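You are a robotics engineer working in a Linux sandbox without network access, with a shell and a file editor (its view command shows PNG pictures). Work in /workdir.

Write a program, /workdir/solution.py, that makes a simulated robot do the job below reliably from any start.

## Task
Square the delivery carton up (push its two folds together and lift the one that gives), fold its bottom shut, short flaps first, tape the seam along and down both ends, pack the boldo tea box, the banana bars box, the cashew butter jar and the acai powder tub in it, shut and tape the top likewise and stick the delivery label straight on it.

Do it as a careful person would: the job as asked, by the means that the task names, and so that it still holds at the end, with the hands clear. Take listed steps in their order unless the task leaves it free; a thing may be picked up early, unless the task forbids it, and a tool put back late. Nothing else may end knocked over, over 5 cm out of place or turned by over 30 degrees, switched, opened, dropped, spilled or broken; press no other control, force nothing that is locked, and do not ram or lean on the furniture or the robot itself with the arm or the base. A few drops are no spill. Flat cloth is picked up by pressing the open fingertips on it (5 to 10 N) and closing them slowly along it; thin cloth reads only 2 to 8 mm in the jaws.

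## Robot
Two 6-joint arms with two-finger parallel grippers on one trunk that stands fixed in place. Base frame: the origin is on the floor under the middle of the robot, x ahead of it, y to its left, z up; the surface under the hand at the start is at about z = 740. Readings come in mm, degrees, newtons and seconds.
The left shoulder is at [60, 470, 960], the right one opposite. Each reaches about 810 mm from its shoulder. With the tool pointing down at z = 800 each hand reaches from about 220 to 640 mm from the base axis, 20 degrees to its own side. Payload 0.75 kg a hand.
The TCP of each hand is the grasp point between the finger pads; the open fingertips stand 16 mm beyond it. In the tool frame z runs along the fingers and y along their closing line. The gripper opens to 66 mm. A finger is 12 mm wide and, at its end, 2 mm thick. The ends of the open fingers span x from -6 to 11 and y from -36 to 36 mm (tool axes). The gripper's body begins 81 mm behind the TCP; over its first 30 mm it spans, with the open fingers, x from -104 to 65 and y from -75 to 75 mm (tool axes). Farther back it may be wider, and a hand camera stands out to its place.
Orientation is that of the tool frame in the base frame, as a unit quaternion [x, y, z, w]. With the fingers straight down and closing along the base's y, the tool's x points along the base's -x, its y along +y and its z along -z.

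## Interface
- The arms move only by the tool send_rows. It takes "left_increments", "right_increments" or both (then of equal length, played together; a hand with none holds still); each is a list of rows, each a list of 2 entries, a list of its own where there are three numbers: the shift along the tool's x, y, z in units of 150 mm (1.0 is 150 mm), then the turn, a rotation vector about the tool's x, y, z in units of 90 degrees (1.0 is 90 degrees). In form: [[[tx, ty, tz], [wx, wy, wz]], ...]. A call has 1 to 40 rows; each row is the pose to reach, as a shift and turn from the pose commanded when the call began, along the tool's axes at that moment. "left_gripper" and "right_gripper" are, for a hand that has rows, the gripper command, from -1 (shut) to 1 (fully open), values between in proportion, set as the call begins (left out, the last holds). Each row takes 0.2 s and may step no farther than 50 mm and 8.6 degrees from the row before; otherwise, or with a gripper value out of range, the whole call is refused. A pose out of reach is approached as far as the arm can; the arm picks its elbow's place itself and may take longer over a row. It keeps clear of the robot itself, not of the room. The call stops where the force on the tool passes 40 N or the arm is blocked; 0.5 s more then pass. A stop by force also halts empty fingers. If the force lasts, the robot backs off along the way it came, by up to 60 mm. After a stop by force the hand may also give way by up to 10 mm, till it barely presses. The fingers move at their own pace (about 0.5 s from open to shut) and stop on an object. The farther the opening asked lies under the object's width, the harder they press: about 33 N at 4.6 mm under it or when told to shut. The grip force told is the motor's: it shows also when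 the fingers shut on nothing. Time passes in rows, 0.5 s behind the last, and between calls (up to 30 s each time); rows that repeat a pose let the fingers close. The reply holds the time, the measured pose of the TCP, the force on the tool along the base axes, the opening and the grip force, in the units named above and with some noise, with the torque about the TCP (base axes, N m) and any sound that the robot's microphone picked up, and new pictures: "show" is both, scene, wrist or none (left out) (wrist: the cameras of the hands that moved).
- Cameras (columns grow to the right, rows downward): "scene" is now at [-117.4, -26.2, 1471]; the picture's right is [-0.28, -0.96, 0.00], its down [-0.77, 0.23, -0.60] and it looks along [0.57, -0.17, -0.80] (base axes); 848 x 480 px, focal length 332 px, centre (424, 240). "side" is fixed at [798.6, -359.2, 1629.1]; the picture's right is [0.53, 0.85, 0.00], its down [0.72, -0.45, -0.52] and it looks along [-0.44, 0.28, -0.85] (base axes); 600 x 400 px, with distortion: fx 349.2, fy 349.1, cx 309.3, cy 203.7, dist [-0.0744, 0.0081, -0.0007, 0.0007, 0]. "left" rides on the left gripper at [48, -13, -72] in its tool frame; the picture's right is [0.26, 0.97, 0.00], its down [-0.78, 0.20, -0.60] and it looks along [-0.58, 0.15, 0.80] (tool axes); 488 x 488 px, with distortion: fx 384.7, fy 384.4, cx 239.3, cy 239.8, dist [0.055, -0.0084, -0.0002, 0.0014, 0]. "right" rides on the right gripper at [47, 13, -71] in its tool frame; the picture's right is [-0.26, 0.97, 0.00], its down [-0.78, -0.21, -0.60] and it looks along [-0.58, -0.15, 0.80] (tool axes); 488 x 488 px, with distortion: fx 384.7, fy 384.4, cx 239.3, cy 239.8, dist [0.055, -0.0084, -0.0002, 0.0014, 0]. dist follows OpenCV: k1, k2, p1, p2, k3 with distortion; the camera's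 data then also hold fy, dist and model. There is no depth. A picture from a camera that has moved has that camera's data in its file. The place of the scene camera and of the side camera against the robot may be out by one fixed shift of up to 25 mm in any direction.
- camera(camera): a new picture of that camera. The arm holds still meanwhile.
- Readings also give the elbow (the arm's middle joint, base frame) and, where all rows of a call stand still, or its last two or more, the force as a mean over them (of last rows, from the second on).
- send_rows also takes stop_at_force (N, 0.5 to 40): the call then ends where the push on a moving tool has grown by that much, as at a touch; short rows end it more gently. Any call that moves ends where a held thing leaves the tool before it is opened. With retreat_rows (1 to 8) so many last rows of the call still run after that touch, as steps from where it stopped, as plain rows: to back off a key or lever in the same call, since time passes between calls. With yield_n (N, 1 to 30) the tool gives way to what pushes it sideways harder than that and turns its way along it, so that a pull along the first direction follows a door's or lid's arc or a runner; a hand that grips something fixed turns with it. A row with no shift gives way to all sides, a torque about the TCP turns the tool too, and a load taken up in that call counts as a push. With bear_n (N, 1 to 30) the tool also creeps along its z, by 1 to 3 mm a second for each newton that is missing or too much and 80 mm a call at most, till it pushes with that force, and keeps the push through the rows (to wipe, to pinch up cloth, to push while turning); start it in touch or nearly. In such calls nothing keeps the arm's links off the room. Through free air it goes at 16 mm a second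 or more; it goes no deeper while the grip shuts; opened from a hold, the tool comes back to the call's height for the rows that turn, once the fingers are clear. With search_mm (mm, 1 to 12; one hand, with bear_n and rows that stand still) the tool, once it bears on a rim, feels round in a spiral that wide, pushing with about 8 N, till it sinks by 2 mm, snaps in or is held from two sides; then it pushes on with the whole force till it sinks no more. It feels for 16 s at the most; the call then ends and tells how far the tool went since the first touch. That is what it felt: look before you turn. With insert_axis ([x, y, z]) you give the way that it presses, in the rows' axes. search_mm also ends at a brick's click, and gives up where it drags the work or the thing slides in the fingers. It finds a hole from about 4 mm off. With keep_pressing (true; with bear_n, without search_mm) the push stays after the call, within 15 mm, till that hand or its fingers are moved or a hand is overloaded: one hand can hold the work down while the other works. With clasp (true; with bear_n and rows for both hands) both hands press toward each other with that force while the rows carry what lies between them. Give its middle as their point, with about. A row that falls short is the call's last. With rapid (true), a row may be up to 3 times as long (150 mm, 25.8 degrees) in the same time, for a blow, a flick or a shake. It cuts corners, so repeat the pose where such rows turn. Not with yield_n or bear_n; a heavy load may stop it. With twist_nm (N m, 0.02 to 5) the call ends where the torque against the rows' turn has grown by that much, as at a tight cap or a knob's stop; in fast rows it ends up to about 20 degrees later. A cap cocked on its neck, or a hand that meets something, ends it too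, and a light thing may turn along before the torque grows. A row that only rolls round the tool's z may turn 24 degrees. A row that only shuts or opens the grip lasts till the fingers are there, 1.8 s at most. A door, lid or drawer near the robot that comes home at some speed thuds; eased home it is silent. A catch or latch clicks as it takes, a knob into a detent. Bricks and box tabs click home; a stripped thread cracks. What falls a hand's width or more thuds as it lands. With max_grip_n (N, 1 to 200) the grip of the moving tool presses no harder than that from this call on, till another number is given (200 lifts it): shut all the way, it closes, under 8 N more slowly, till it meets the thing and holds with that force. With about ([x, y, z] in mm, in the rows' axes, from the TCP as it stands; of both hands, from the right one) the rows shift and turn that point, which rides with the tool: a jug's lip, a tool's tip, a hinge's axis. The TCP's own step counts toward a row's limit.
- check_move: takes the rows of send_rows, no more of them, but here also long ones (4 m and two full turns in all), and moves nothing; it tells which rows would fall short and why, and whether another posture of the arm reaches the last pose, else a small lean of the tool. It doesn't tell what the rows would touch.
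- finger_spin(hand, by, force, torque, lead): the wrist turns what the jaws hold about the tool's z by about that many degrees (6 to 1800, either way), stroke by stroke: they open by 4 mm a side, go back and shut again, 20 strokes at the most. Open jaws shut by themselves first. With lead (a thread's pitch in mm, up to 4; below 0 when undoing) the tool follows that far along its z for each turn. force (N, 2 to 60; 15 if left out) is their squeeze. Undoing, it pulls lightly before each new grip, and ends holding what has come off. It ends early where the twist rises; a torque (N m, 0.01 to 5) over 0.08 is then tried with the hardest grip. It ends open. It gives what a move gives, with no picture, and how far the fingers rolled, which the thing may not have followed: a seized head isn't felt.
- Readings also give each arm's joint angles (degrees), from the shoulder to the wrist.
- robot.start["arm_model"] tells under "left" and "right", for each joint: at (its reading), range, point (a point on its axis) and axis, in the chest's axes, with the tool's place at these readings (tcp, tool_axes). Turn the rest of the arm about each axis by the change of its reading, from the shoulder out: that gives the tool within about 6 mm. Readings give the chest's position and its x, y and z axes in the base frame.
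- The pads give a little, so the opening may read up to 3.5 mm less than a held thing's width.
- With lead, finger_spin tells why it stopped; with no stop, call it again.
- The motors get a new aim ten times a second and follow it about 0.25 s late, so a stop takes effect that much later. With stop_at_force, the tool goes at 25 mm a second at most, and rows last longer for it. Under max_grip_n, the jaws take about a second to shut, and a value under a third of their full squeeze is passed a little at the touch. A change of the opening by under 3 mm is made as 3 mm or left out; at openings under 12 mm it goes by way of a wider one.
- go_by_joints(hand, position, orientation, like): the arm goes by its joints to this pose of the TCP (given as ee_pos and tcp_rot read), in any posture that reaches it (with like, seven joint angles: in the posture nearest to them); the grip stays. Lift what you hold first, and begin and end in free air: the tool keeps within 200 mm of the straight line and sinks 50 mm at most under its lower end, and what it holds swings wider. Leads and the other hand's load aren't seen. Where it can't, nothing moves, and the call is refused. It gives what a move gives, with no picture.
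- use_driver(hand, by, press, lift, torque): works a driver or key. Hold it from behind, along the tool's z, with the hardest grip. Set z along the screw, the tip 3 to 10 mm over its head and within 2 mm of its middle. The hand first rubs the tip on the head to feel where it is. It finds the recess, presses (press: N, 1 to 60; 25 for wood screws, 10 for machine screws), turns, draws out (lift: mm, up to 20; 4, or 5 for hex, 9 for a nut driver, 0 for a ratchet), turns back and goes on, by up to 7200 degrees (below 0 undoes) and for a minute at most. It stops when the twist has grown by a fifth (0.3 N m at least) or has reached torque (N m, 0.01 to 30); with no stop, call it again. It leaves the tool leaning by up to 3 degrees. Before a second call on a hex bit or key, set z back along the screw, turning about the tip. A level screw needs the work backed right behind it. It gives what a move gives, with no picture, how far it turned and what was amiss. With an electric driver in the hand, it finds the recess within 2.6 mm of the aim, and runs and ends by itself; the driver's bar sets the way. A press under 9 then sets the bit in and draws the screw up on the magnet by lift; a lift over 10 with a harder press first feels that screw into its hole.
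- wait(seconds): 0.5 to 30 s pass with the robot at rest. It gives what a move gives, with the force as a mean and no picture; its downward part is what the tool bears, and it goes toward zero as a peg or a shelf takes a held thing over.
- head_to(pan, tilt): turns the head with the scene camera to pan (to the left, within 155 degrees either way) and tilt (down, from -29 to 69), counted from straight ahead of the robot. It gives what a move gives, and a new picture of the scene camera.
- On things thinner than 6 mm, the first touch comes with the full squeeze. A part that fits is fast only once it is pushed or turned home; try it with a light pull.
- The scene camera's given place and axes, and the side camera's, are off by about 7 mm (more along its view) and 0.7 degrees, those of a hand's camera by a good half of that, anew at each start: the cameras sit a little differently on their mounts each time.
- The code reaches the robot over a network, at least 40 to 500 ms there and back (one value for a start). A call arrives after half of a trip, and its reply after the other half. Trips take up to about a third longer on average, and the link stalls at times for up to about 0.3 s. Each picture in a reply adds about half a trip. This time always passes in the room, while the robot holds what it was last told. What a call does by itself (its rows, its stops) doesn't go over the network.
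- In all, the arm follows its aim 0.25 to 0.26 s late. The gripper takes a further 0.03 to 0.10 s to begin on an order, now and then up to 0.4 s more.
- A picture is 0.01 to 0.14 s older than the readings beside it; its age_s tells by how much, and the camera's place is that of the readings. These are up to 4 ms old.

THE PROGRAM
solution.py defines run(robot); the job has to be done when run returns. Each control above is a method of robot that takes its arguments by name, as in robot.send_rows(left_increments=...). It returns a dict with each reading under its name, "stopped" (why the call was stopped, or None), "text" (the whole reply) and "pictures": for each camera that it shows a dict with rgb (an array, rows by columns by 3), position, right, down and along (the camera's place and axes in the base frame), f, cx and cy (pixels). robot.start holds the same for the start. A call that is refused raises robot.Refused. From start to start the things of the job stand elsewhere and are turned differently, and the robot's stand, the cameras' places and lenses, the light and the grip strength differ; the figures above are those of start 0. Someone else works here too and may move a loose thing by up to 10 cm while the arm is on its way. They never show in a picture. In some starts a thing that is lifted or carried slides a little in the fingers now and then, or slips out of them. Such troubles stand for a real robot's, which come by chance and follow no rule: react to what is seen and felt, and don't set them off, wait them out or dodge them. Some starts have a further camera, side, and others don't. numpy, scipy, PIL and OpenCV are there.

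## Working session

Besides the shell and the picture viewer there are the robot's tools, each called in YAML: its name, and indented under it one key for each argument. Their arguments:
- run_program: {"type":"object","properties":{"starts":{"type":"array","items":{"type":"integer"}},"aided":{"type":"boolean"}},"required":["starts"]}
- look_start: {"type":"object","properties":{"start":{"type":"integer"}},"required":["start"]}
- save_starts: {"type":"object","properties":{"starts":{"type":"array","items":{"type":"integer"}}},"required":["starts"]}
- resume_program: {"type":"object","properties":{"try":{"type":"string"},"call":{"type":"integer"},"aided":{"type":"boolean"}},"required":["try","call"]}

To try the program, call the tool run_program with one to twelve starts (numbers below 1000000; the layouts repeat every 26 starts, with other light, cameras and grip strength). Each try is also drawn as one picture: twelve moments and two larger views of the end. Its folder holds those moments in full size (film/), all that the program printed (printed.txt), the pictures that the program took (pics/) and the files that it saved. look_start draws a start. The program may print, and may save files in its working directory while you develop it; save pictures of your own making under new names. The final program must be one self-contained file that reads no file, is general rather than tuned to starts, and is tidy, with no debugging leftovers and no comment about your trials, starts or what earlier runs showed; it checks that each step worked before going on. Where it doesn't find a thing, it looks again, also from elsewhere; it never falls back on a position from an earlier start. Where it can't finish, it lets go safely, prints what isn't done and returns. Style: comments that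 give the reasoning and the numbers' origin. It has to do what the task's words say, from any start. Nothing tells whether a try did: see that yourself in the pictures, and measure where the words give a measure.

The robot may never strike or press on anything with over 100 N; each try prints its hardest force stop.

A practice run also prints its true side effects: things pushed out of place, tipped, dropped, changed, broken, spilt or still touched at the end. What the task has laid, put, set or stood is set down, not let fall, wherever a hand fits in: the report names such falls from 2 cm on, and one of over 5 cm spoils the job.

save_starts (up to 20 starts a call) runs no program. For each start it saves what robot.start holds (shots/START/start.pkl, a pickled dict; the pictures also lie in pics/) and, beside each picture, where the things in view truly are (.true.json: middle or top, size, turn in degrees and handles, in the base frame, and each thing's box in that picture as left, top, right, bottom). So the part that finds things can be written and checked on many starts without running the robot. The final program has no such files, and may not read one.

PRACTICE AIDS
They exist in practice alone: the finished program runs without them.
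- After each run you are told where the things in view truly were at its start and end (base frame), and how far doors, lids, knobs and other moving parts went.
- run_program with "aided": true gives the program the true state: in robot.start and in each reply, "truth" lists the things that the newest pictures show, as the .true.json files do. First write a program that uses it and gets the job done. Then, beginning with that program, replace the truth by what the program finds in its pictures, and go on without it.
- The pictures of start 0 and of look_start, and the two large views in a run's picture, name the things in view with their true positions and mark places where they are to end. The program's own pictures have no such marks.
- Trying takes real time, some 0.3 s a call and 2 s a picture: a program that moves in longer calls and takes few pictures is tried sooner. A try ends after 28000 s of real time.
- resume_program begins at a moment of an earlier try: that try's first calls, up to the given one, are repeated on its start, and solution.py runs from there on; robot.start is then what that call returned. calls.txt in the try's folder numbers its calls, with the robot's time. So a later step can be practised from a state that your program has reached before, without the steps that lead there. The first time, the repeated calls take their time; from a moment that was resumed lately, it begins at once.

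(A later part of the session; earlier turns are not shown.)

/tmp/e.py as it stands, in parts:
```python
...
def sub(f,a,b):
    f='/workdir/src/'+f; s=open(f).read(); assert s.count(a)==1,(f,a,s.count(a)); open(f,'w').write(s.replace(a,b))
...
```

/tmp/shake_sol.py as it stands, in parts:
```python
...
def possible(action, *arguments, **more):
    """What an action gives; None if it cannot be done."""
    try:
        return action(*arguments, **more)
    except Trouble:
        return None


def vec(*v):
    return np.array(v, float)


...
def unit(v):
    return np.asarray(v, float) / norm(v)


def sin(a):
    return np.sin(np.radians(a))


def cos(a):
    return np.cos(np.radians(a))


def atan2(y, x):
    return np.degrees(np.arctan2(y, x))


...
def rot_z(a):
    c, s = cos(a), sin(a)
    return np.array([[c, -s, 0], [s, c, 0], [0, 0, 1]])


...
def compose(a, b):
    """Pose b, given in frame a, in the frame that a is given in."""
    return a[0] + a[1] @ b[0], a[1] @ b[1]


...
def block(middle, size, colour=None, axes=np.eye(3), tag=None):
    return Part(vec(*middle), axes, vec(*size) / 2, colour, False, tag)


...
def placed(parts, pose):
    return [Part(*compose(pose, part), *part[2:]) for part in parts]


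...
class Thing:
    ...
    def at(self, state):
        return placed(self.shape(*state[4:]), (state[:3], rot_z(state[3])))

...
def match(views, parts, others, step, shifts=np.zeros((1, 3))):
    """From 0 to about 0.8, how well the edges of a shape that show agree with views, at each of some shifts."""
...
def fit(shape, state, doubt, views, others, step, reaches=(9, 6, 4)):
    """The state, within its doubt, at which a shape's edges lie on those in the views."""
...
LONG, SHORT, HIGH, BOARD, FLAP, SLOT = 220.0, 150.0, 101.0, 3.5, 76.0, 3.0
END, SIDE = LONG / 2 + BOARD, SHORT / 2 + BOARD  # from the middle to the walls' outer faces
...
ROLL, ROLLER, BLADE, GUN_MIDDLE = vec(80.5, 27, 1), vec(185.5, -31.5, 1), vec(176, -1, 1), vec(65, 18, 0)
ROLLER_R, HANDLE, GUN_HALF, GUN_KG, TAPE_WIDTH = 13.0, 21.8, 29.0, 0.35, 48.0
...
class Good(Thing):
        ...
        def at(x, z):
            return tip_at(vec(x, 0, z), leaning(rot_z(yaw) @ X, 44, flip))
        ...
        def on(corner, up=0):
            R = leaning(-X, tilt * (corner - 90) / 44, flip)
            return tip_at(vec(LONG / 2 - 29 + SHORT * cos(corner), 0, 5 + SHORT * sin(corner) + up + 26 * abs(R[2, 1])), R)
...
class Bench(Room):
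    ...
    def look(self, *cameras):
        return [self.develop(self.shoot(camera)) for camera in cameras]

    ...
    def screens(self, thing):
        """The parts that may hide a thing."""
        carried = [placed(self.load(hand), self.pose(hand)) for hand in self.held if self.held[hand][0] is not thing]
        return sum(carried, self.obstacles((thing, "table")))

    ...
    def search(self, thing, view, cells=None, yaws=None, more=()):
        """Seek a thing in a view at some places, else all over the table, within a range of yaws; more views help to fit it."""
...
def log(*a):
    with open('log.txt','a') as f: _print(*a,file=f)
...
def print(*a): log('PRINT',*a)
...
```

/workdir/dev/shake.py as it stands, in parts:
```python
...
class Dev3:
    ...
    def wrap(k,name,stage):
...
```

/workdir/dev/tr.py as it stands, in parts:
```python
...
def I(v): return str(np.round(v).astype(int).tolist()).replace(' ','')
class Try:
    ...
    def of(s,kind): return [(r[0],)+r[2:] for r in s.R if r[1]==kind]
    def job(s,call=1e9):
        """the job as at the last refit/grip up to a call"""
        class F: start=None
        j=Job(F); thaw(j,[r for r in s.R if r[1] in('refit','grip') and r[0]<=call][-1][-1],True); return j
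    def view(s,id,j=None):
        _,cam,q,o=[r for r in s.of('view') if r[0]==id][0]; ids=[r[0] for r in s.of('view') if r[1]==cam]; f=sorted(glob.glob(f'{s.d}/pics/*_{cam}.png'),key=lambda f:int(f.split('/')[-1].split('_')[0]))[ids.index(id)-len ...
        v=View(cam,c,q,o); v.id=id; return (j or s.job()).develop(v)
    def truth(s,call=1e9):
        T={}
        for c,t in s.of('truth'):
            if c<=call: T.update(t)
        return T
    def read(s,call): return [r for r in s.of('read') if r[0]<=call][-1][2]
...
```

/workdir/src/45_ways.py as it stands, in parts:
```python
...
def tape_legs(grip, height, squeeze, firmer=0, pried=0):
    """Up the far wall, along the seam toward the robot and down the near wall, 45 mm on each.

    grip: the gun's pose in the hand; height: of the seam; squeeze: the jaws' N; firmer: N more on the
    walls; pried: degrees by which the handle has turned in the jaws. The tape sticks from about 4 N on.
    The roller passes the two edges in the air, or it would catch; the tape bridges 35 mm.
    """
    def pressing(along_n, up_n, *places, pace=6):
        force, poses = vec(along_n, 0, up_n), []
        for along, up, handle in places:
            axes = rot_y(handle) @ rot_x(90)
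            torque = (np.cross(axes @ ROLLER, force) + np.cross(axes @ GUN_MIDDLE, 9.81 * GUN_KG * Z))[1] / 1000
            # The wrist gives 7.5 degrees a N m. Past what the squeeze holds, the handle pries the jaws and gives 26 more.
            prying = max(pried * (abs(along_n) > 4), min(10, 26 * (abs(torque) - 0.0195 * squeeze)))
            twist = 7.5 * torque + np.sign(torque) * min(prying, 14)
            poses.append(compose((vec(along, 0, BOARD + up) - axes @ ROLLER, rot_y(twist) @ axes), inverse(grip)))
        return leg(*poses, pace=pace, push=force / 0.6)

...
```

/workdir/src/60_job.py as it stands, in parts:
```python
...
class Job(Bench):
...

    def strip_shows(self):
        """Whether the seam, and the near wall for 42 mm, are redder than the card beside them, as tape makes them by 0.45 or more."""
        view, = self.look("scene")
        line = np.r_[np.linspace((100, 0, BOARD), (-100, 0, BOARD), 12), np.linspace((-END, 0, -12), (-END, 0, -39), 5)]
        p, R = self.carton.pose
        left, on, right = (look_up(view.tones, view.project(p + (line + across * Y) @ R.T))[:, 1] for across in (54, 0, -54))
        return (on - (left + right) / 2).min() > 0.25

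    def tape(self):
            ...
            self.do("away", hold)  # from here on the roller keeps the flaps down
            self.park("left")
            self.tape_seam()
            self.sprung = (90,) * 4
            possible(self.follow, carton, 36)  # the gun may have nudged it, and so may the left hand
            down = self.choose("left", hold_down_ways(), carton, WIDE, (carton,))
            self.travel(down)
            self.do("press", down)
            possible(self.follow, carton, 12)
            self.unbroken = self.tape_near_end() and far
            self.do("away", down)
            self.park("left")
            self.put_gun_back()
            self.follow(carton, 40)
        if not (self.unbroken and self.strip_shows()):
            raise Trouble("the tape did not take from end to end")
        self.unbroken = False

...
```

```bash
cd /workdir/dev && cat > t5.py <<'E'
"""t5.py try.. : the true roller against the true near wall"""
from tr import *
import re
for n in sys.argv[1:]:
    T=Try(n if '_' in n else int(n)); L=open(T.d+'/log.txt').read().split('\n'); out=[]; on=False; TR=dict(T.of('truth'))
    for l in L:
        m=re.match(r'  #(\d+) t\d+ (\w+) R',l)
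        if 'heard' in l and on: out.append(''.join(w[0] for w in re.findall('rip|snap',l)).upper())
        if m and m[2]=='edge': on=True; out.append('\n%s:%s'%(n,m[1]))
        if m and m[2]=='away': on=False
        if m and on and re.match(os.environ.get('P','.*'),m[2]):
            c=int(m[1]); t=T.truth(c+(m[2] in('edge','dip'))*0); g=[v for k,v in TR[c].items() if 'gun' in k]
            if not g: out.append(m[2][:2]+'?'); continue
            g=g[0]; w=min((v for k,v in t.items() if re.search('(left|right) wall',k) and k in TR[c]),key=lambda v:v['centre'][0],default=None)
            if w is None: out.append(m[2][:2]+'??'); continue
            a=unit(vec(*w['pivot'])-w['centre']); a*=np.sign(a[1]); nrm=np.cross(a,Z)
            d=vec(*g['centre'])-g['handles'][0]; f=rot_z(g['yaw'])@X; f*=np.sign(f@nrm)
            h=atan2(-d[2],d@f)+atan2(18,np.sqrt(d@d-18**2)); u=f*cos(h)-Z*sin(h); ww=f*sin(h)+Z*cos(h)
            r=g['centre']+140.5*u-49.5*ww-w['centre']
            out.append('%s(%.0f,%.0f,%.0f)h%.0f'%(m[2][:2]+m[2][3:]*(m[2][0]=='c'),r@nrm+13+1.75,r@a,r[2]-52.5,h)+(' y%.1f'%(wrap(g['yaw']-atan2(nrm[1],nrm[0]))) if m[2]=='touch' else ''))
    print(*out,end='')
E
python3 t5.py 4 6 10 12 1 13 19 7 | cut -c1-330
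```

```text
4:350 ed(24,28,15)h92 di(28,-4,12)h10 di(-8,-11,-5)h10 to(-1,-11,-10)h9 y6.0 R le(-3,-11,-14)h10 R up(-1,-12,-33)h10 R lo(-2,-13,-50)h10 cu0(-2,-12,-43)h34 cu1(-1,-15,-49)h47 S cu2(-5,-16,-52)h58 
4:755 ed(25,1,14)h89 di(28,-5,11)h17 di(-6,-13,-3)h16 to(-1,-13,-7)h16 y-1.2 le(-1,-14,-6)h15 up(-1,-16,-29)h23 le(-1,-17,-20)h20 up(-1,-17,-32)h24 le(-1,-15,-22)h21 up(-1,-16,-30)h24 lo(-2,-15,-50)h30 cu0(-1,-15,-48)h36 cu1(-3,-17,-53)h50 cu2(-14,-16,-55)h62 cu3(-26,-15,-55)h72 cu4(-32,-13,-64)h71 S 
4:862 ed(22,-1,13)h89 di(28,-6,11)h17 di(-7,-15,-4)h17 to(-1,-16,-9)h16 y-0.5 le(-2,-18,-9)h16 up(-2,-20,-32)h23 le(-1,-19,-23)h21 up(-2,-20,-36)h24 le(-1,-19,-26)h22 up(-2,-20,-36)h24 lo(-1,-20,-52)h30 cu0(-1,-19,-50)h37 cu1(-1,-20,-54)h50 cu2(-14,-20,-56)h62 cu3(-26,-20,-56)h72 cu4(-34,-17,-66)h72 S 
4:968 ed(23,-10,13)h89 R di(28,-6,11)h17 di(-8,-17,-5)h17 to(-0,-14,-8)h16 y0.2 le(-1,-16,-9)h16 up(-1,-18,-33)h24 le(0,-17,-20)h20 up(-1,-19,-37)h25 le(0,-18,-22)h21 up(-1,-19,-34)h24 lo(-1,-19,-52)h30 cu0(-1,-17,-50)h37 cu1(-2,-20,-54)h50 cu2(-15,-18,-56)h63 cu3(-22,-18,-55)h70 cu4(-30,-15,-65)h71 S
6:319 ed(51,56,19)h96 di(30,-8,11)h11 di(-4,-18,-0)h10 to(-2,-17,-9)h10 y6.0 le(-0,-19,-12)h10 up(-1,-26,-31)h11 le(0,-28,-20)h13 up(0,-28,-34)h12 le(1,-28,-22)h13 up(-1,-30,-32)h12 lo(-0,-30,-49)h12 cu0(0,-27,-43)h35 cu1(-0,-27,-46)h48 S cu2(-4,-26,-46)h59 
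6:421 ed(63,70,23)h100 di(31,-3,12)h11 di(-11,-14,-5)h11 to(-1,-12,-9)h10 y6.3 R le(-1,-14,-11)h10 up(0,-19,-32)h11 lo(-0,-20,-49)h12 cu0(1,-20,-45)h35 cu1(1,-22,-50)h48 S cu2(-5,-21,-53)h59 
6:519 ed(37,41,17)h93 di(30,-7,13)h10 di(-10,-13,-7)h11 R to(-1,-11,-10)h10 y6.6 le(-2,-12,-14)h11 R up(-2,-12,-32)h11 R lo(-2,-13,-49)h12 cu0(-2,-13,-42)h35 S cu1(0,-16,-48)h47 
6:929 ed(22,3,13)h90 R di(30,-7,12)h17 di(-7,-14,-3)h16 to(-2,-14,-5)h16 y1.2 le(-0,-19,-6)h16 up(-1,-20,-30)h23 le(-1,-20,-22)h21 up(-1,-20,-30)h23 le(-1,-19,-23)h21 up(-0,-20,-30)h23 lo(-1,-20,-44)h29 cu0(-1,-19,-45)h37 cu1(-2,-21,-49)h50 cu2(-15,-20,-53)h63 cu3(-19,-18,-52)h70 cu4(-24,-16,-61)h69 S 
6:1038 ed(65,-88,26)h102 di(28,-8,12)h17 di(-9,-15,-2)h17 to(-2,-15,-9)h17 y0.2 le(-0,-17,-6)h16 up(-2,-18,-30)h23 le(-1,-20,-19)h20 up(-1,-18,-32)h24 le(-1,-19,-22)h21 up(-1,-18,-31)h23 lo(-1,-18,-49)h29 cu0(-0,-17,-45)h36 cu1(-1,-19,-49)h50 cu2(-11,-18,-50)h62 cu3(-13,-18,-49)h68 cu4(-21,-15,-59)h68 S 
6:1144 ed(42,-66,19)h96 R di(32,-8,12)h17 di(-7,-16,-4)h17 to(-1,-16,-10)h17 y-0.5 le(-0,-18,-10)h17 up(-2,-23,-34)h24 le(-2,-23,-25)h21 up(-1,-23,-35)h24 le(-2,-22,-27)h22 up(-1,-20,-32)h23 lo(-1,-21,-46)h29 cu0(-1,-20,-47)h37 cu1(-4,-21,-52)h51 cu2(-14,-20,-53)h63 cu3(-20,-20,-53)h70 cu4(-27,-17,-62)h70 S
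10:272 ed(24,2,14)h90 di(32,-5,11)h9 di(-3,-12,-7)h10 R to(-1,-13,-14)h10 y4.6 le(-1,-13,-16)h10 R up(0,-16,-39)h11 lo(-0,-17,-55)h12 cu0(-0,-19,-59)h37 S cu1(-1,-19,-60)h50
12:291 ed(31,9,14)h88 di(33,-1,11)h9 di(-4,-13,-4)h9 R to(-2,-11,-11)h9 y5.9 le(-2,-11,-11)h9 R up(-1,-13,-32)h9 R lo(-3,-15,-50)h10 cu0(-0,-15,-47)h34 cu1(0,-15,-51)h47 S cu2(-5,-16,-54)h59 
12:701 ed(28,25,15)h91 R di(30,-5,13)h15 di(-8,-4,-5)h16 to(-0,-5,-9)h14 y-3.2 R le(-1,-4,-11)h15 R up(-2,-5,-32)h22 R lo(-1,-4,-46)h27 cu0(0,-4,-45)h34 S cu1(-1,-6,-52)h48
1:339 ed(24,-17,13)h92 di(35,0,12)h10 di(-6,1,-7)h11 to(-0,-1,-9)h10 y1.6 R le(0,-1,-10)h9 R up(1,-2,-33)h11 R lo(-1,-2,-52)h12 cu0(0,-2,-55)h38 cu1(0,-3,-54)h49 cu2(-7,-6,-57)h60 cu3(-24,-4,-55)h69 cu4(-25,-3,-62)h69 S 
1:791 ed(25,-40,16)h94 R di(32,-7,12)h16 di(-6,-4,-7)h17 R to(-1,-1,-9)h16 y-2.8 le(-1,-1,-10)h16 R up(-1,-3,-39)h25 lo(0,-4,-48)h29 cu0(-1,-4,-52)h38 S cu1(-2,-1,-51)h49
13:307 ed(27,11,14)h89 di(31,-2,11)h9 di(-4,-8,-6)h10 R to(-2,-9,-11)h9 y5.6 le(-2,-10,-11)h8 R up(-1,-9,-32)h10 R lo(-1,-14,-49)h10 cu0(-1,-17,-50)h35 cu1(0,-19,-54)h48 cu2(-6,-17,-55)h59 cu3(-19,-14,-55)h69 cu4(-26,-14,-62)h69 S 
13:738 ed(23,-4,13)h89 R di(32,-4,12)h16 di(-6,-12,-4)h16 to(-0,-10,-7)h16 y-0.5 R le(-0,-10,-9)h16 R up(-1,-13,-33)h23 lo(-1,-14,-47)h27 cu0(-1,-13,-47)h35 cu1(-1,-16,-52)h48 cu2(-7,-15,-55)h58 cu3(-20,-16,-56)h68 cu4(-26,-15,-65)h68
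19:262 ed(24,18,14)h91 di(31,-0,13)h9 di(-6,-2,-9)h10 to(-1,-2,-15)h10 y3.3 R le(-1,-2,-15)h10 R up(-1,-3,-35)h10 R lo(-1,-3,-50)h10 cu0(-0,-5,-49)h34 cu1(-0,-6,-54)h47 S cu2(-5,-6,-56)h58 
19:678 ed(37,45,17)h94 di(29,-4,13)h16 di(-9,-2,-6)h18 to(-0,-4,-12)h17 y-3.8 R le(-1,-3,-13)h17 R up(-1,-5,-34)h23 R lo(-1,-2,-41)h26 cu0(-0,-4,-41)h32 cu1(-0,-5,-49)h46 S cu2(-11,-5,-50)h57
7:361 ed(50,63,20)h97 di(36,-2,13)h9 di(-6,-6,-9)h10 to(-1,-7,-15)h10 y3.0 R le(-1,-8,-17)h10 R up(-0,-8,-36)h10 R lo(-1,-8,-51)h11 cu0(0,-11,-47)h35 cu1(1,-11,-52)h47 cu2(-6,-11,-56)h58 cu3(-19,-10,-56)h68 cu4(-27,-8,-64)h69 S 
7:772 ed(25,10,14)h91 R di(33,-3,12)h16 di(-3,-2,-7)h16 to(0,-0,-10)h16 y-3.5 R le(-1,-2,-12)h16 R up(-1,-1,-35)h23 R lo(-1,-2,-48)h28 SR cu0(0,0,-51)h36 S cu1(-2,-2,-54)h49
```

```bash
cd /workdir
cat src/35_fit.py src/40_things.py
```

```text
# ------------------------------------------------- finding shapes in pictures
def edge_marks(parts, eye, step):
    """Marks on the edges that face an eye: each one's part, and its place and direction in that part's axes."""
    marks = []
    for index, part in enumerate(parts):
        e, half = (eye - part.middle) @ part.axes, part.half
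        if part.round:
            a = np.linspace(0, 360, max(12, int(6.3 * half[0] / step)), endpoint=False)
            out = np.c_[cos(a), sin(a), 0 * a]
            for end in (-1, 1):
                keep = out[(out @ e > half[0]) | (end * e[2] > half[2])]
                marks.append((index, keep * half[0] + end * half[2] * Z, keep @ rot_z(90)))
                side = rot_z(atan2(e[1], e[0]) + end * acos(half[0] / norm(e[:2]))) @ X * half[0]
                marks.append((index, side + np.outer(spread(half[2], step), Z), Z))
            continue
        for a, sb, sc in itertools.product(range(3), (-1, 1), (-1, 1)):
            b, c = (a + 1) % 3, (a + 2) % 3
            faces = int(sb * e[b] > half[b]) + int(sc * e[c] > half[c])
            # On a board the inner edge lies too near the outline to be told from it.
            if half[a] > 3 and (faces == 1 or faces == 2 and min(half[b], half[c]) > 3):
                along = spread(half[a], step)
                at = np.empty((len(along), 3))
                at[:, a], at[:, b], at[:, c] = along, sb * half[b], sc * half[c]
                marks.append((index, at, np.eye(3)[a]))
    return (np.concatenate([np.full(len(at), index) for index, at, _ in marks]), np.vstack([m[1] for m in marks]),
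            np.vstack([np.broadcast_to(way, at.shape) for _, at, way in marks]))


def spread(half, step):
    count = max(1, int(2 * half / step))
    return (2 * np.arange(count) + 1 - count) * half / count


def trace(parts, index, at):
    middle, axes, _ = stacked(parts)
    return middle[index] + np.einsum("nij,nj->ni", axes[index], at)


def normals(view, points, ahead):
    way = view.project(ahead) - view.project(points)
    return way[..., ::-1] * (1, -1) / (np.linalg.norm(way, axis=-1, keepdims=True) + 1e-9)


def seen_marks(view, parts, others, step):
    index, at, way = edge_marks(parts, view.eye, step)
    points = trace(parts, index, at)
    seen = view.shows(points, parts + others)
    return index[seen], at[seen], points[seen], normals(view, points, trace(parts, index, at + way))[seen]


def match(views, parts, others, step, shifts=np.zeros((1, 3))):
    """From 0 to about 0.8, how well the edges of a shape that show agree with views, at each of some shifts."""
    score, count = np.zeros(len(shifts)), 6
    for view in views:
        _, _, points, n = seen_marks(view, parts, others, step)
        wanted = np.c_[n[:, 0] ** 2 - n[:, 1] ** 2, 2 * n[:, 0] * n[:, 1]]
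        score += (look_up(view.grain, view.project(points + shifts[:, None])) * wanted).sum((1, 2))
        count += len(points)
    return score / count


def paint(view, parts, shifts=np.zeros((1, 3))):
    """How much of a shape has its colours in a view, at each of some shifts; what an arm hides counts half."""
    scores = []
    for part in parts:
        if part.colour:
            spots = np.array([(0.75 * cos(a), 0.75 * sin(a), 1) for a in range(20, 360, 45)])
            points = part.middle + (spots * part.half * (1 if part.round else (1.15, 1.15, 1))) @ part.axes.T
            points = points + shifts[:, None]
            scores.append(np.where(view.shows(points), view.likeness(points, part.colour), 0.3).mean(1))
    return np.mean(scores, 0) if scores else np.full(len(shifts), 0.3)


def snap(view, pixels, n, reach):
    """How far along each normal the best edge within reach (pixels) lies, and how plain it is."""
    t = np.linspace(-1.3, 1.3, 41)
    at = np.float32(pixels[:, None] + (n * reach[:, None])[:, None] * t[:, None])
    slope = np.linalg.norm(np.gradient(cv2.remap(view.contrast, at, None, cv2.INTER_CUBIC), axis=1), axis=2)
    slope = slope / (reach * (t[1] - t[0]))[:, None]
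    peaks = np.pad((slope[:, 1:-1] >= slope[:, :-2]) & (slope[:, 1:-1] > slope[:, 2:]), ((0, 0), (1, 1)))
    plain = peaks * slope / (slope + 6)
    best = (plain * np.exp(-1.2 * t * t)).argmax(1)
    return t[best] * reach, plain[np.arange(len(best)), best]


def fit(shape, state, doubt, views, others, step, reaches=(9, 6, 4)):
    """The state, within its doubt, at which a shape's edges lie on those in the views."""
    steps = np.diag(doubt)[np.flatnonzero(doubt)]
    x = np.zeros(len(steps))
    for reach in reaches:
        parts = shape(state + x @ steps)
        nudged = [shape(state + x @ steps + 0.01 * one) for one in steps]
        rows = []
        for view in views:
            index, at, points, n = seen_marks(view, parts, others, step)
            if len(points):
                pixels, mm = view.project(points), (points - view.eye) @ view.axes[:, 2] / view.focal[0]
                off, plain = snap(view, pixels, n, reach / mm)
                slopes = [((view.project(trace(moved, index, at)) - pixels) * n).sum(1) * mm * 100 for moved in nudged]
                rows.append(np.column_stack([off * mm, plain, *slopes]))
        if not rows:
            break
        rows = np.vstack(rows)
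        off, plain, J, dx = rows[:, 0], rows[:, 1], rows[:, 2:], np.zeros(len(x))
        for scale in (reach, reach / 2, reach / 3, reach / 3):
            weights = plain / (1 + ((off - J @ dx) / scale) ** 2) ** 2 / 6
            dx = np.linalg.solve(J.T * weights @ J + np.eye(len(x)), J.T @ (weights * off) - x)
        x = x + dx
    return state + x @ steps


def sweep(shape, state, view, others, step, cells, yaws):
    """The few likeliest of the states with these places (x, y) and yaws, best first."""
    tried = []
    for yaw in yaws:
        parts = shape(np.r_[0, 0, state[2], yaw, state[4:]])
        colour = paint(view, parts, cells @ np.eye(2, 3))
        left = np.argsort(-colour)[:300 if np.ptp(colour) else None]
        for _ in range(6):  # what shows of the edges is much the same within 150 mm
            if len(left) and colour[left[0]] > 0.5 * colour.max():
                home = cells[left[0]]
                near = np.abs(cells[left] - home).max(1) < 150 + 50 * (len(left) > 300)
                group, left = left[near], left[~near]
                there = placed(parts, (np.r_[home, 0], np.eye(3)))
                score = 0.5 * colour[group] + match([view], there, others, step, (cells[group] - home) @ np.eye(2, 3))
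                tried.append((score.max(), np.r_[cells[group[score.argmax()]], state[2], yaw, state[4:]]))
    best = []
    for _, state in sorted(tried, key=lambda one: -one[0]):
        if len(best) < 4 and all(np.abs(state - other).max() > 20 for other in best):
            best.append(state)
    return best


def cells_round(middle, half, step):
    return np.stack(np.meshgrid(*(m + spread(h, step) for m, h in zip(middle, np.broadcast_to(half, 2)))), -1).reshape(-1, 2)


# ---------------------------------------------------------------- the things
# All measures are taken from pictures. The carton's creases lie on the inner
# faces, and the short flaps hinge one board lower so that the long ones close over them.
LONG, SHORT, HIGH, BOARD, FLAP, SLOT = 220.0, 150.0, 101.0, 3.5, 76.0, 3.0
END, SIDE = LONG / 2 + BOARD, SHORT / 2 + BOARD  # from the middle to the walls' outer faces
FAR, LEFT, NEAR, RIGHT = SIDES = range(4)        # with the seam leading away from the robot
FLAT = 2.0                                       # the walls' angle as it is delivered


def carton_parts(flaps, other, corner):
    """Four walls, one end's four flaps (tagged by side) and the other end's, each folded in by its angle.

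    Axes: along the seam, across it, and out of the first end, from the carton's middle.
    """
    walls, ends = [], ([], [])
    slant = rot_z(corner) @ X * SHORT / 2
    for side, at, yaw in zip(SIDES, (X * LONG / 2, slant, -X * LONG / 2, -slant), (corner - 90, 90, corner + 90, -90)):
        wide, high = (LONG, HIGH) if side in (LEFT, RIGHT) else (SHORT, HIGH - 2 * BOARD)
        wall = rot_z(yaw)
        walls.append(block(at + wall @ X * BOARD / 2, (high, wide, BOARD), "card", wall @ rot_y(90)))
        for parts, end, angle, tag in zip(ends, (wall, wall @ rot_x(180)), (flaps[side], other), (side, None)):
            flap = end @ rot_y(-angle)
            parts.append(block(at + end @ Z * high / 2 + flap @ vec(BOARD, 0, FLAP) / 2,
                               (FLAP, wide - 2 * SLOT, BOARD), "card", flap @ rot_y(90), tag))
    return walls + ends[0] + ends[1]


def lying_middle(corner):
    return Z * BOARD + vec(cos(corner), 0, sin(corner)) * SHORT / 2, rot_x(90)


def lying_carton(corner):
    """From the middle of the wall that it lies on; x to that wall's right end, y away from the bottom flaps."""
    return placed(carton_parts((0, 0, 0, 0), 0, corner), lying_middle(corner))


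def standing_carton(far, left, near, right, below):
    """From the middle between the upper long flaps' creases; x along the seam."""
    return placed(carton_parts((far, left, near, right), below, 90), (-Z * HIGH / 2, np.eye(3)))


# The tape gun's axes: from the handle toward the nose, toward the blade's side,
# and up the roll's axis. The origin is where the hand grips, on the handle next
# to the roll, so that the weight has little lever.
ROLL, ROLLER, BLADE, GUN_MIDDLE = vec(80.5, 27, 1), vec(185.5, -31.5, 1), vec(176, -1, 1), vec(65, 18, 0)
ROLLER_R, HANDLE, GUN_HALF, GUN_KG, TAPE_WIDTH = 13.0, 21.8, 29.0, 0.35, 48.0


def gun_shape():
    return [drum(ROLL, 53.5, TAPE_WIDTH, "orange"), drum(ROLL + Z * TAPE_WIDTH / 2, 37.5, 1, "green"),
            block((-44, 0, 0), (130, HANDLE, 28), "green"), drum(ROLLER, 12, 52), block(BLADE - 3 * X, (6, 6, 56))]


LABEL = vec(114, 76, 0.2)
LABEL_AT = vec(-25, 0, 75)  # its near end overhangs the feeder


def label_shape():
    return [block((0, 0, 0), LABEL, "white")]


def hanging_label_shape():
    """Held by its near end, it droops by 30 degrees."""
    return [block((0, 0, -24), LABEL - 14 * X, "white", rot_y(30))]


def feeder_shape():
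    return [block((0, 0, 37), (116, 120, 74), "black"), *placed(label_shape(), (LABEL_AT, np.eye(3)))]


def leaflet_shape():
    """A board that leans back by 30 degrees, known by its largest drawing."""
    return placed([block((152, 0, -2), (303, 420, 4), "white"), block((61, -100, 0), (34, 99, 0.2), "print")],
                  (5 * Z, rot_y(-60)))


def table_shape(depth):
    """From the middle of its far edge."""
    return [block((-depth / 2, 0, -14), (depth, 1300, 28))]


class Good(Thing):
    """A box, or a pot with a lid of that radius, from the middle of its foot. Squeeze: the N that hold it and leave it whole."""

    def __init__(self, name, size, colour, squeeze, lid=None):
        self.size, self.squeeze, self.round = vec(*size), squeeze, lid is not None
        _, wide, high = size
        self.opening, self.depth = min(WIDE, wide + 18), min(28, high - 18)
        parts = [block((0, 0, high / 2), size, colour)]
        if lid:
            parts = [drum((0, 0, high - 6.5), lid, 13, colour), drum((0, 0, high / 2 - 9), wide / 2 - 1, high - 18)]
        super().__init__(name, lambda: parts, (0, 1) if lid else (-90, 90))
```

```bash
cd /workdir/dev && cat > t6.py <<'E'
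from tr import *
import re
def strip(state): return placed([block(BOARD*Z,(2*END,TAPE_WIDTH,.2))],(state[:3],rot_z(state[3])))
res=[]
for n in sys.argv[1:]:
    T=Try(n if '_' in n else int(n)); L=open(T.d+'/log.txt').read(); TR=dict(T.of('truth'))
    for m in re.finditer(r'dip R.*?see carton \[(\d+)\].*?press L.*?see carton \[(\d+)\].*?#(\d+) t\d+ touch',L,re.S):
        c0,c,ct=map(int,m.groups()); j=T.job(c); v=T.view(c,j); s0=j.carton.state; s1=[r for r in T.of('fitted') if r[0]==c][-1][2]
        o=j.screens(j.carton)
        s2=fit(strip,s0[:4],vec(6,6,0,3),[v],o,8,(12,8,4))
        s3=fit(lambda s:j.carton.at(np.r_[s,s0[4:]])+strip(s),s0[:4],vec(6,6,0,3),[v],o,12,(12,8,4))
        t=TR[ct]; g=[v for k,v in t.items() if 'gun' in k][0]; w=min((v for k,v in t.items() if re.search('(left|right) wall',k)),key=lambda v:v['centre'][0])
        a=unit(vec(*w['pivot'])-w['centre']); a*=np.sign(a[1]); true=(g['centre']+rot_z(g['yaw'])@X*128-w['centre'])@a
        p,R=compose(T.read(ct)['right']['pose'],j.held['right'][1]); r=p+R@ROLLER
        e=[(r-s[:3])@rot_z(s[3])[:,1]-true for s in(s0,s1,s2,s3)]; res.append(e)
        print(n,c,I(e),I(s2-s0[:4]),I(s3-s0[:4]),np.round([s[3]-wrap(t['delivery carton']['yaw'],180)+180*(wrap(t['delivery carton']['yaw'],180)>90) for s in(s0,s1,s2,s3)],1))
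print(np.mean(res,0),np.std(res,0))
E
python3 t6.py 4 6 10 12 1 13 19 7
```

```text
4 359 [-3,11,2,2] [-3,-6,0,-1] [-3,-5,0,0] [ 0.2  1.6 -0.5 -0.1]
4 764 [0,12,-1,1] [1,-2,0,-1] [1,-3,0,0] [ 1.   2.8 -0.   0.6]
4 871 [1,15,1,3] [1,-2,0,-1] [1,-3,0,0] [ 0.6  3.  -0.2  0.4]
4 977 [-1,13,-2,1] [1,-2,0,-1] [1,-3,0,0] [ 0.3  2.9 -0.6  0.3]
6 328 [0,16,7,5] [-6,-6,0,-1] [-2,-5,0,0] [0.7 2.8 0.2 0.8]
6 430 [11,11,5,11] [2,-2,0,-3] [0,-3,0,-1] [3.7 3.1 0.7 2.7]
6 528 [-4,10,0,-1] [-3,-5,0,0] [-2,-3,0,0] [0.5 2.8 0.1 0.3]
6 938 [2,15,0,1] [1,-1,0,-1] [1,-1,0,0] [1.7 4.3 1.  1.2]
6 1047 [2,14,0,0] [1,0,0,-1] [1,-1,0,-1] [1.6 4.2 0.7 0.9]
6 1153 [3,16,1,4] [0,0,0,-1] [0,-1,0,0] [1.5 4.3 0.5 1.6]
10 281 [11,12,8,11] [-2,2,0,-1] [0,0,0,0] [ 0.8  1.2 -0.1  1.1]
12 300 [-4,10,0,0] [-2,-6,0,-1] [-2,-4,0,0] [ 0.4  2.1 -0.5  0.1]
12 710 [3,4,0,4] [1,1,0,-1] [-1,0,0,0] [1.1 1.4 0.3 1.3]
1 348 [-4,0,1,1] [-5,-6,0,-1] [-3,-5,0,0] [ 0.5 -0.5 -0.5  0.3]
1 800 [1,0,0,1] [0,-2,0,-1] [3,-3,0,-1] [ 1.   0.6 -0.   0.2]
13 316 [-5,9,1,1] [-6,-6,0,-1] [-3,-6,0,0] [1.  2.5 0.5 0.9]
13 747 [-2,10,-3,0] [0,-1,0,-1] [1,-2,0,0] [1.6 3.9 0.7 1.6]
19 271 [-1,1,2,3] [-2,-5,0,-1] [-3,-5,0,0] [1.4 1.  0.2 1. ]
19 687 [2,3,0,3] [1,-1,0,-1] [1,-2,0,0] [1.1 1.  0.2 0.9]
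7 370 [-5,5,0,0] [-1,-6,0,-1] [-3,-5,0,0] [-0.1  0.7 -0.6 -0.2]
7 781 [0,0,-1,0] [0,-1,0,-1] [1,-2,0,-1] [1.4 0.2 0.5 0.7]
[0.2 9.  1.  2.5] [4.2 5.4 2.5 3.3]
```

```bash
cd /workdir/dev && cat > t7.py <<'E'
"""t7.py try.. : the true roller against the true seam, far end"""
from tr import *
import re
for n in sys.argv[1:]:
    T=Try(n if '_' in n else int(n)); L=open(T.d+'/log.txt').read().split('\n'); out=[]; on=False; TR=dict(T.of('truth'))
    for l in L:
        m=re.match(r'  #(\d+) t\d+ (\w+) R',l)
        if 'heard' in l and on: out.append(''.join(w[0] for w in re.findall('rip|snap',l)).upper())
        if m and m[2]=='behind': on=True; out.append('\n%s:%s'%(n,m[1]))
        if m and m[2]=='edge': on=False
        if m and on and m[2]!='ease':
            t=TR[int(m[1])]; g=[v for k,v in t.items() if 'gun' in k]
            if not g: continue
            g=g[0]; C=t['delivery carton']; R=rot_z(wrap(C['yaw']+27,180)-27); mid=(vec(*C['centre'])+T.truth(int(m[1]))['delivery carton back wall']['centre'])/2
            d=vec(*g['centre'])-g['handles'][0]; f=R[:,0]
            h=atan2(-d[2],d@f)+atan2(18,np.sqrt(d@d-18**2)); u=f*cos(h)-Z*sin(h); ww=f*sin(h)+Z*cos(h)
            r=(g['centre']+140.5*u-49.5*ww-mid)@R+Y*(d@R[:,1])*140/89
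            out.append('%s(%.0f,%.0f,%.0f)'%(m[2][:2],r[0],r[1],r[2]-52.5))
    print(*out,end='')
E
python3 t7.py 4 6 10 12 1 13 19 7 | cut -c1-200; sed -n 1,60p ../src/10_geom.py | grep -A3 "def wrap"
```

```text
4:331 be(130,4,-43) R st(127,-2,-31) R cl(126,-1,-4) mo(91,-0,25) RR be(47,-3,13) RRR ru(-71,-5,14) R 
4:737 be(128,2,-43) R st(124,6,-31) R cl(126,10,-0) R mo(94,7,23) RR be(47,0,13) RR ru(-72,-8,14) R 
4:844 be(131,1,-42) R st(125,9,-32) R cl(124,8,-4) mo(92,6,22) RR be(46,-2,14) RR ru(-72,-5,14) R 
4:949 be(130,3,-41) R st(125,4,-29) R cl(121,8,6) mo(91,6,28) RR be(44,-1,14) RR ru(-73,-5,13) R
6:300 be(137,-1,-45) R st(127,1,-29) R cl(122,2,5) mo(98,-2,25) RR be(53,-5,13) RR ru(-67,-11,14) R 
6:402 be(134,2,-47) R st(127,2,-34) R cl(129,0,-8) mo(95,-1,23) RR be(50,-4,14) RR ru(-70,-3,14) R 
6:500 be(137,-3,-44) RR st(128,1,-34) R cl(126,-0,-4) mo(96,-2,23) RR be(52,-5,14) RR ru(-68,-8,14) R 
6:910 be(135,1,-40) R st(124,9,-28) R cl(118,13,8) mo(96,8,27) RR be(48,-0,14) RR ru(-69,-6,13) R 
6:1019 be(133,1,-43) R st(126,8,-30) R cl(126,11,-3) mo(94,6,25) RR be(47,-1,14) RR ru(-72,-8,14) R 
6:1125 be(132,1,-44) R st(124,6,-34) R cl(125,7,-5) mo(96,5,22) RR be(48,-2,13) RR ru(-72,-8,13) R
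10:253 be(134,4,-47) R st(128,-1,-37) R cl(127,2,-8) mo(94,-0,20) RR be(47,-4,14) RRR ru(-72,-6,14) R
12:272 be(135,5,-46) R st(126,1,-36) R cl(126,1,-10) mo(99,2,18) RR be(55,-3,13) RR ru(-67,-4,14) R 
12:683 be(133,4,-50) R st(127,8,-40) R cl(126,10,-12) mo(95,9,14) RR be(49,0,13) RR ru(-69,-2,14) R
1:321 be(133,-5,-48) R st(127,-2,-40) R cl(126,-1,-11) mo(99,4,16) RR be(45,1,13) RRR ru(-73,-7,13) R 
1:772 be(135,-1,-44) R st(125,4,-36) R cl(125,6,-7) mo(92,1,19) RR be(48,-1,13) RR ru(-73,-8,14) R
13:288 be(133,6,-45) R st(126,2,-35) R cl(127,3,-10) mo(96,4,19) RR be(53,-2,12) RR ru(-68,-6,14) R 
13:719 be(131,-1,-48) R st(126,4,-38) R cl(127,8,-9) mo(95,6,17) RR be(48,1,13) RR ru(-70,-1,13) R
19:244 be(130,2,-48) R st(128,-0,-36) R cl(126,2,-9) mo(94,4,18) RR be(47,-2,14) RRR ru(-73,-3,14) R 
19:660 be(129,-2,-46) RR st(125,8,-35) R cl(125,8,-7) mo(93,6,21) RR be(43,-2,14) RR ru(-75,-3,13) R
7:342 be(135,-2,-51) R st(127,-6,-41) R cl(127,-5,-14) mo(96,-3,17) RR be(47,-4,14) RRR ru(-72,-4,13) R 
7:753 be(133,4,-50) R st(126,7,-36) R cl(126,8,-7) mo(95,10,19) RR be(50,2,13) RR ru(-70,-3,14) R
def wrap(a, period=360):
    return (a + period / 2) % period - period / 2
```

```bash
cd /workdir/dev && cat e.py; python3 - <<'E'
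from e import *
sub(J,"            possible(self.follow, carton, 12)\n","            self.see_strip()\n")
sub(J,"    def strip_shows(self):",'''    def see_strip(self):
        """Correct the carton's place by the strip on its top, which shows better than its edges do between the hands."""
        def strip(state):
            return placed([block(BOARD * Z, (2 * END, TAPE_WIDTH, 0.2))], (state[:3], rot_z(state[3])))
        carton = self.carton
        carton.state[:4] = fit(strip, carton.state[:4], vec(6, 6, 0, 3), self.look("scene"), self.screens(carton), 8, (12, 8, 4))

    def strip_shows(self):''')
sub(W,"vec(along, 0, BOARD + up) - axes @ ROLLER","vec(along, -along / 32, BOARD + up) - axes @ ROLLER")
sub(W,"""The tape sticks from about 4 N on.
    The roller passes the two edges in the air, or it would catch; the tape bridges 35 mm.""","""The tape sticks from about 4 N on.
    The roller passes the two edges in the air, or it would catch; the tape bridges 35 mm. The arm's
    first joint trails by some 4 mm at either end, so the line is aimed that much across the seam.""")
E
cd ..; W=190 ./lg 15 '== 1' 150 | grep -v "see \(boldo\|banana\|cashew\|acai\|leaflet\|label\|tape\)" | tail -62
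```

```text
import sys; sys.path.insert(0,'/workdir/dev')
def sub(f,a,b):
    f='/workdir/src/'+f; s=open(f).read(); assert s.count(a)==1,(f,a,s.count(a)); open(f,'w').write(s.replace(a,b))
def cut(f,a,z,b):
    f='/workdir/src/'+f; s=open(f).read(); assert s.count(a)==1,(f,a,s.count(a)); i=s.index(a); k=s.index(z,i); open(f,'w').write(s[:i]+b+s[k:])
W,J,B,R,G,S,F,T='45_ways.py','60_job.py','50_bench.py','25_room.py','20_rig.py','30_sight.py','35_fit.py','40_things.py'
--- /workdir/runs/083_start15
== 1 square the carton up #53 t111 real 325
  #59 t155 over L m[2,2,2] F[0,2,-1] o66 
  #63 t158 down L m[0,1,0] F[-1,7,4] o66 W2 
  #66 t163 up L m[0,1,1] F[1,-8,-7] o49 W2 
  #71 t170 down L m[-1,-1,1] F[-3,3,5] o49 
  #74 t173 up L m[-4,0,-1] F[0,-2,-7] o66 
  #82 t187 over L m[-1,0,1] F[-7,0,3] o63 
  #84 t188 down L m[-3,0,-2] F[-10,0,3] o63 C[456,-224,742] y-54 t0 W2 
  ! 86 send_rows ['stopped in row 3 (left hand): the held thing left the tool
  EXC Trouble: a move was stopped: stopped in row 3 (left hand): the held thing left the tool < lose_track:353 < play:383 < move:417 < do:706 < do:2441 < take:1691 < shift:1801 < aside:1822 
  RECOVER
    see carton [89] 0.57 [462,-220,740,-53,2] d[0,1,0,0,0]
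    see carton [89] 0.57 [462,-219,740,-53,2] d[0,1,0,0,0]
== 1 square the carton up #89 t200 real 407
  #95 t211 over L m[-1,-1,-1] F[-4,1,-1] o63 
  #99 t214 down L m[-4,1,-2] F[-10,-1,4] o63 C[456,-224,742] y-54 t0 W2 
  #102 t218 up L m[-2,2,0] F[2,-1,-7] o44 C[456,-224,742] y-54 t0 W2 
  #107 t225 down L m[2,1,3] F[2,1,2] o44 C[456,-224,742] y-54 t0 
  #110 t228 up L m[3,0,2] F[1,0,-6] o63 C[456,-224,742] y-54 t0 
    see carton [116] 0.57 [461,-219,740,-53,2] d[0,0,0,0,0]
  #118 t244 slide R m[7,-6,4] F[12,2,4] o0 C[427,-200,746] y-68 t2 W2 
  #120 t246 away R m[1,0,0] F[0,0,-6] o0 C[428,-198,742] y-70 t0 W2 
    see carton [122] 0.61 [432,-198,740,-70,2] d[-3,-13,0,4,0]
    see carton [124] 0.60 [431,-198,740,-70,2] d[0,0,0,0,0]
  #126 t258 slide R m[5,-6,3] F[11,1,3] o0 C[416,-167,746] y-84 t2 W2 
  #128 t259 away R m[1,0,-1] F[0,0,-6] o0 C[418,-165,742] y-86 t0 W2 
    see carton [130] 0.59 [424,-163,740,-86,2] d[3,-3,0,5,0]
    see carton [132] 0.59 [424,-163,740,-86,2] d[0,0,0,0,0]
  #134 t272 slide R m[7,-7,4] F[11,0,6] o0 C[420,-162,746] y-86 t2 W2 
  #136 t274 away R m[-1,1,4] F[-1,0,-7] o0 C[419,-161,742] y-87 t0 W2 
    see carton [138] 0.59 [423,-158,740,-86,2] d[3,2,0,4,0]
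    see carton [140] 0.59 [423,-158,740,-85,2] d[0,0,0,0,0]
  #142 t287 slide R m[4,-1,4] F[10,3,4] o0 C[417,-162,746] y-88 t2 W2 
  #144 t288 away R m[1,0,-1] F[-1,0,-7] o0 C[417,-162,742] y-89 t0 W2 
    see carton [146] 0.58 [421,-160,740,-89,2] d[0,0,0,1,0]
    see carton [153, 154, 155] 0.50 [420,-160,740,-88,2] d[-1,0,0,1,0]
  #156 t313 over L m[0,2,1] F[9,10,-7] o0 R m[1,-2,-1] F[-1,-7,3] o50 
  #160 t316 touch L m[0,0,2] F[-14,-10,14] o0 R m[2,1,2] F[1,-10,14] o49 C[417,-162,742] y-89 t0 W2 
  #162 t318 meet L m[0,1,1] F[-8,-7,4] o0 C[417,-162,742] y-89 t0 W2 
  #164 t320 level R m[1,1,2] F[2,8,-6] o50 C[417,-162,742] y-89 t0 W2 
  #166 t321 meet R m[-2,0,2] F[3,6,-6] o50 C[417,-162,742] y-89 t0 W2 
  #168 t323 squeeze L m[1,1,0] F[-13,2,0] o0 R m[-2,-1,3] F[16,7,-6] o52 C[417,-161,742] y-89 t0 W2 
  #170 t326 start L m[1,1,0] F[-10,5,-1] o0 R m[4,-2,4] F[18,5,-3] o52 C[417,-160,758] y-89 t9 W2 
  #172 t327 harder L m[1,1,0] F[-18,2,0] o0 R m[2,-3,6] F[20,6,-2] o52 C[405,-183,742] y-86 t0 W2 
  #174 t328 hardest L m[46,-67,6] F[0,1,-4] o0 R m[-58,-20,10] F[0,6,-2] o50 C[386,-204,742] y-75 t0 W2 
  #176 t332 meet L m[4,-4,0] F[4,2,1] o0 R m[-6,0,2] F[-1,-7,4] o50 C[386,-204,745] y-75 t1 W2 
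  #177 t334 over L m[0,0,1] F[9,7,-8] o0 R m[-1,1,0] F[-1,-1,-6] o50 
  EXC Trouble: the flat carton does not open < square:1954 < go:2507
  RECOVER
    see carton [180] 0.03 [420,-160,740,-88,2] NO
    see carton [180] 0.60 [391,-204,740,-74,2] d[-29,-44,0,14,0]
== 1 square the carton up #180 t340 real 654
    see carton [182] 0.60 [390,-202,740,-74,3] d[-1,2,0,0,1]
    see carton [184] 0.61 [390,-201,740,-74,4] d[0,1,0,0,1]
  EXC Trouble: a move was stopped: stopped in row 7 (right hand): the force on the tool passed its limit at 40 N < lose_track:353 < play:383 < move:417 < do:706 < do:2441 < drag:1889 < squar
  RECOVER
    see carton [189] 0.55 [393,-199,740,-75,2] d[3,2,0,-1,-1]
    see carton [189] 0.59 [395,-198,740,-76,2] d[2,1,0,0,-1]
PRINT Gave up, as a move was stopped: stopped in row 7 (right hand): the force on the tool passed its limit at 40 N. Not done: square the carton up; stand it bottom up; shut the bottom; tape
END #189 t358 real 680
```

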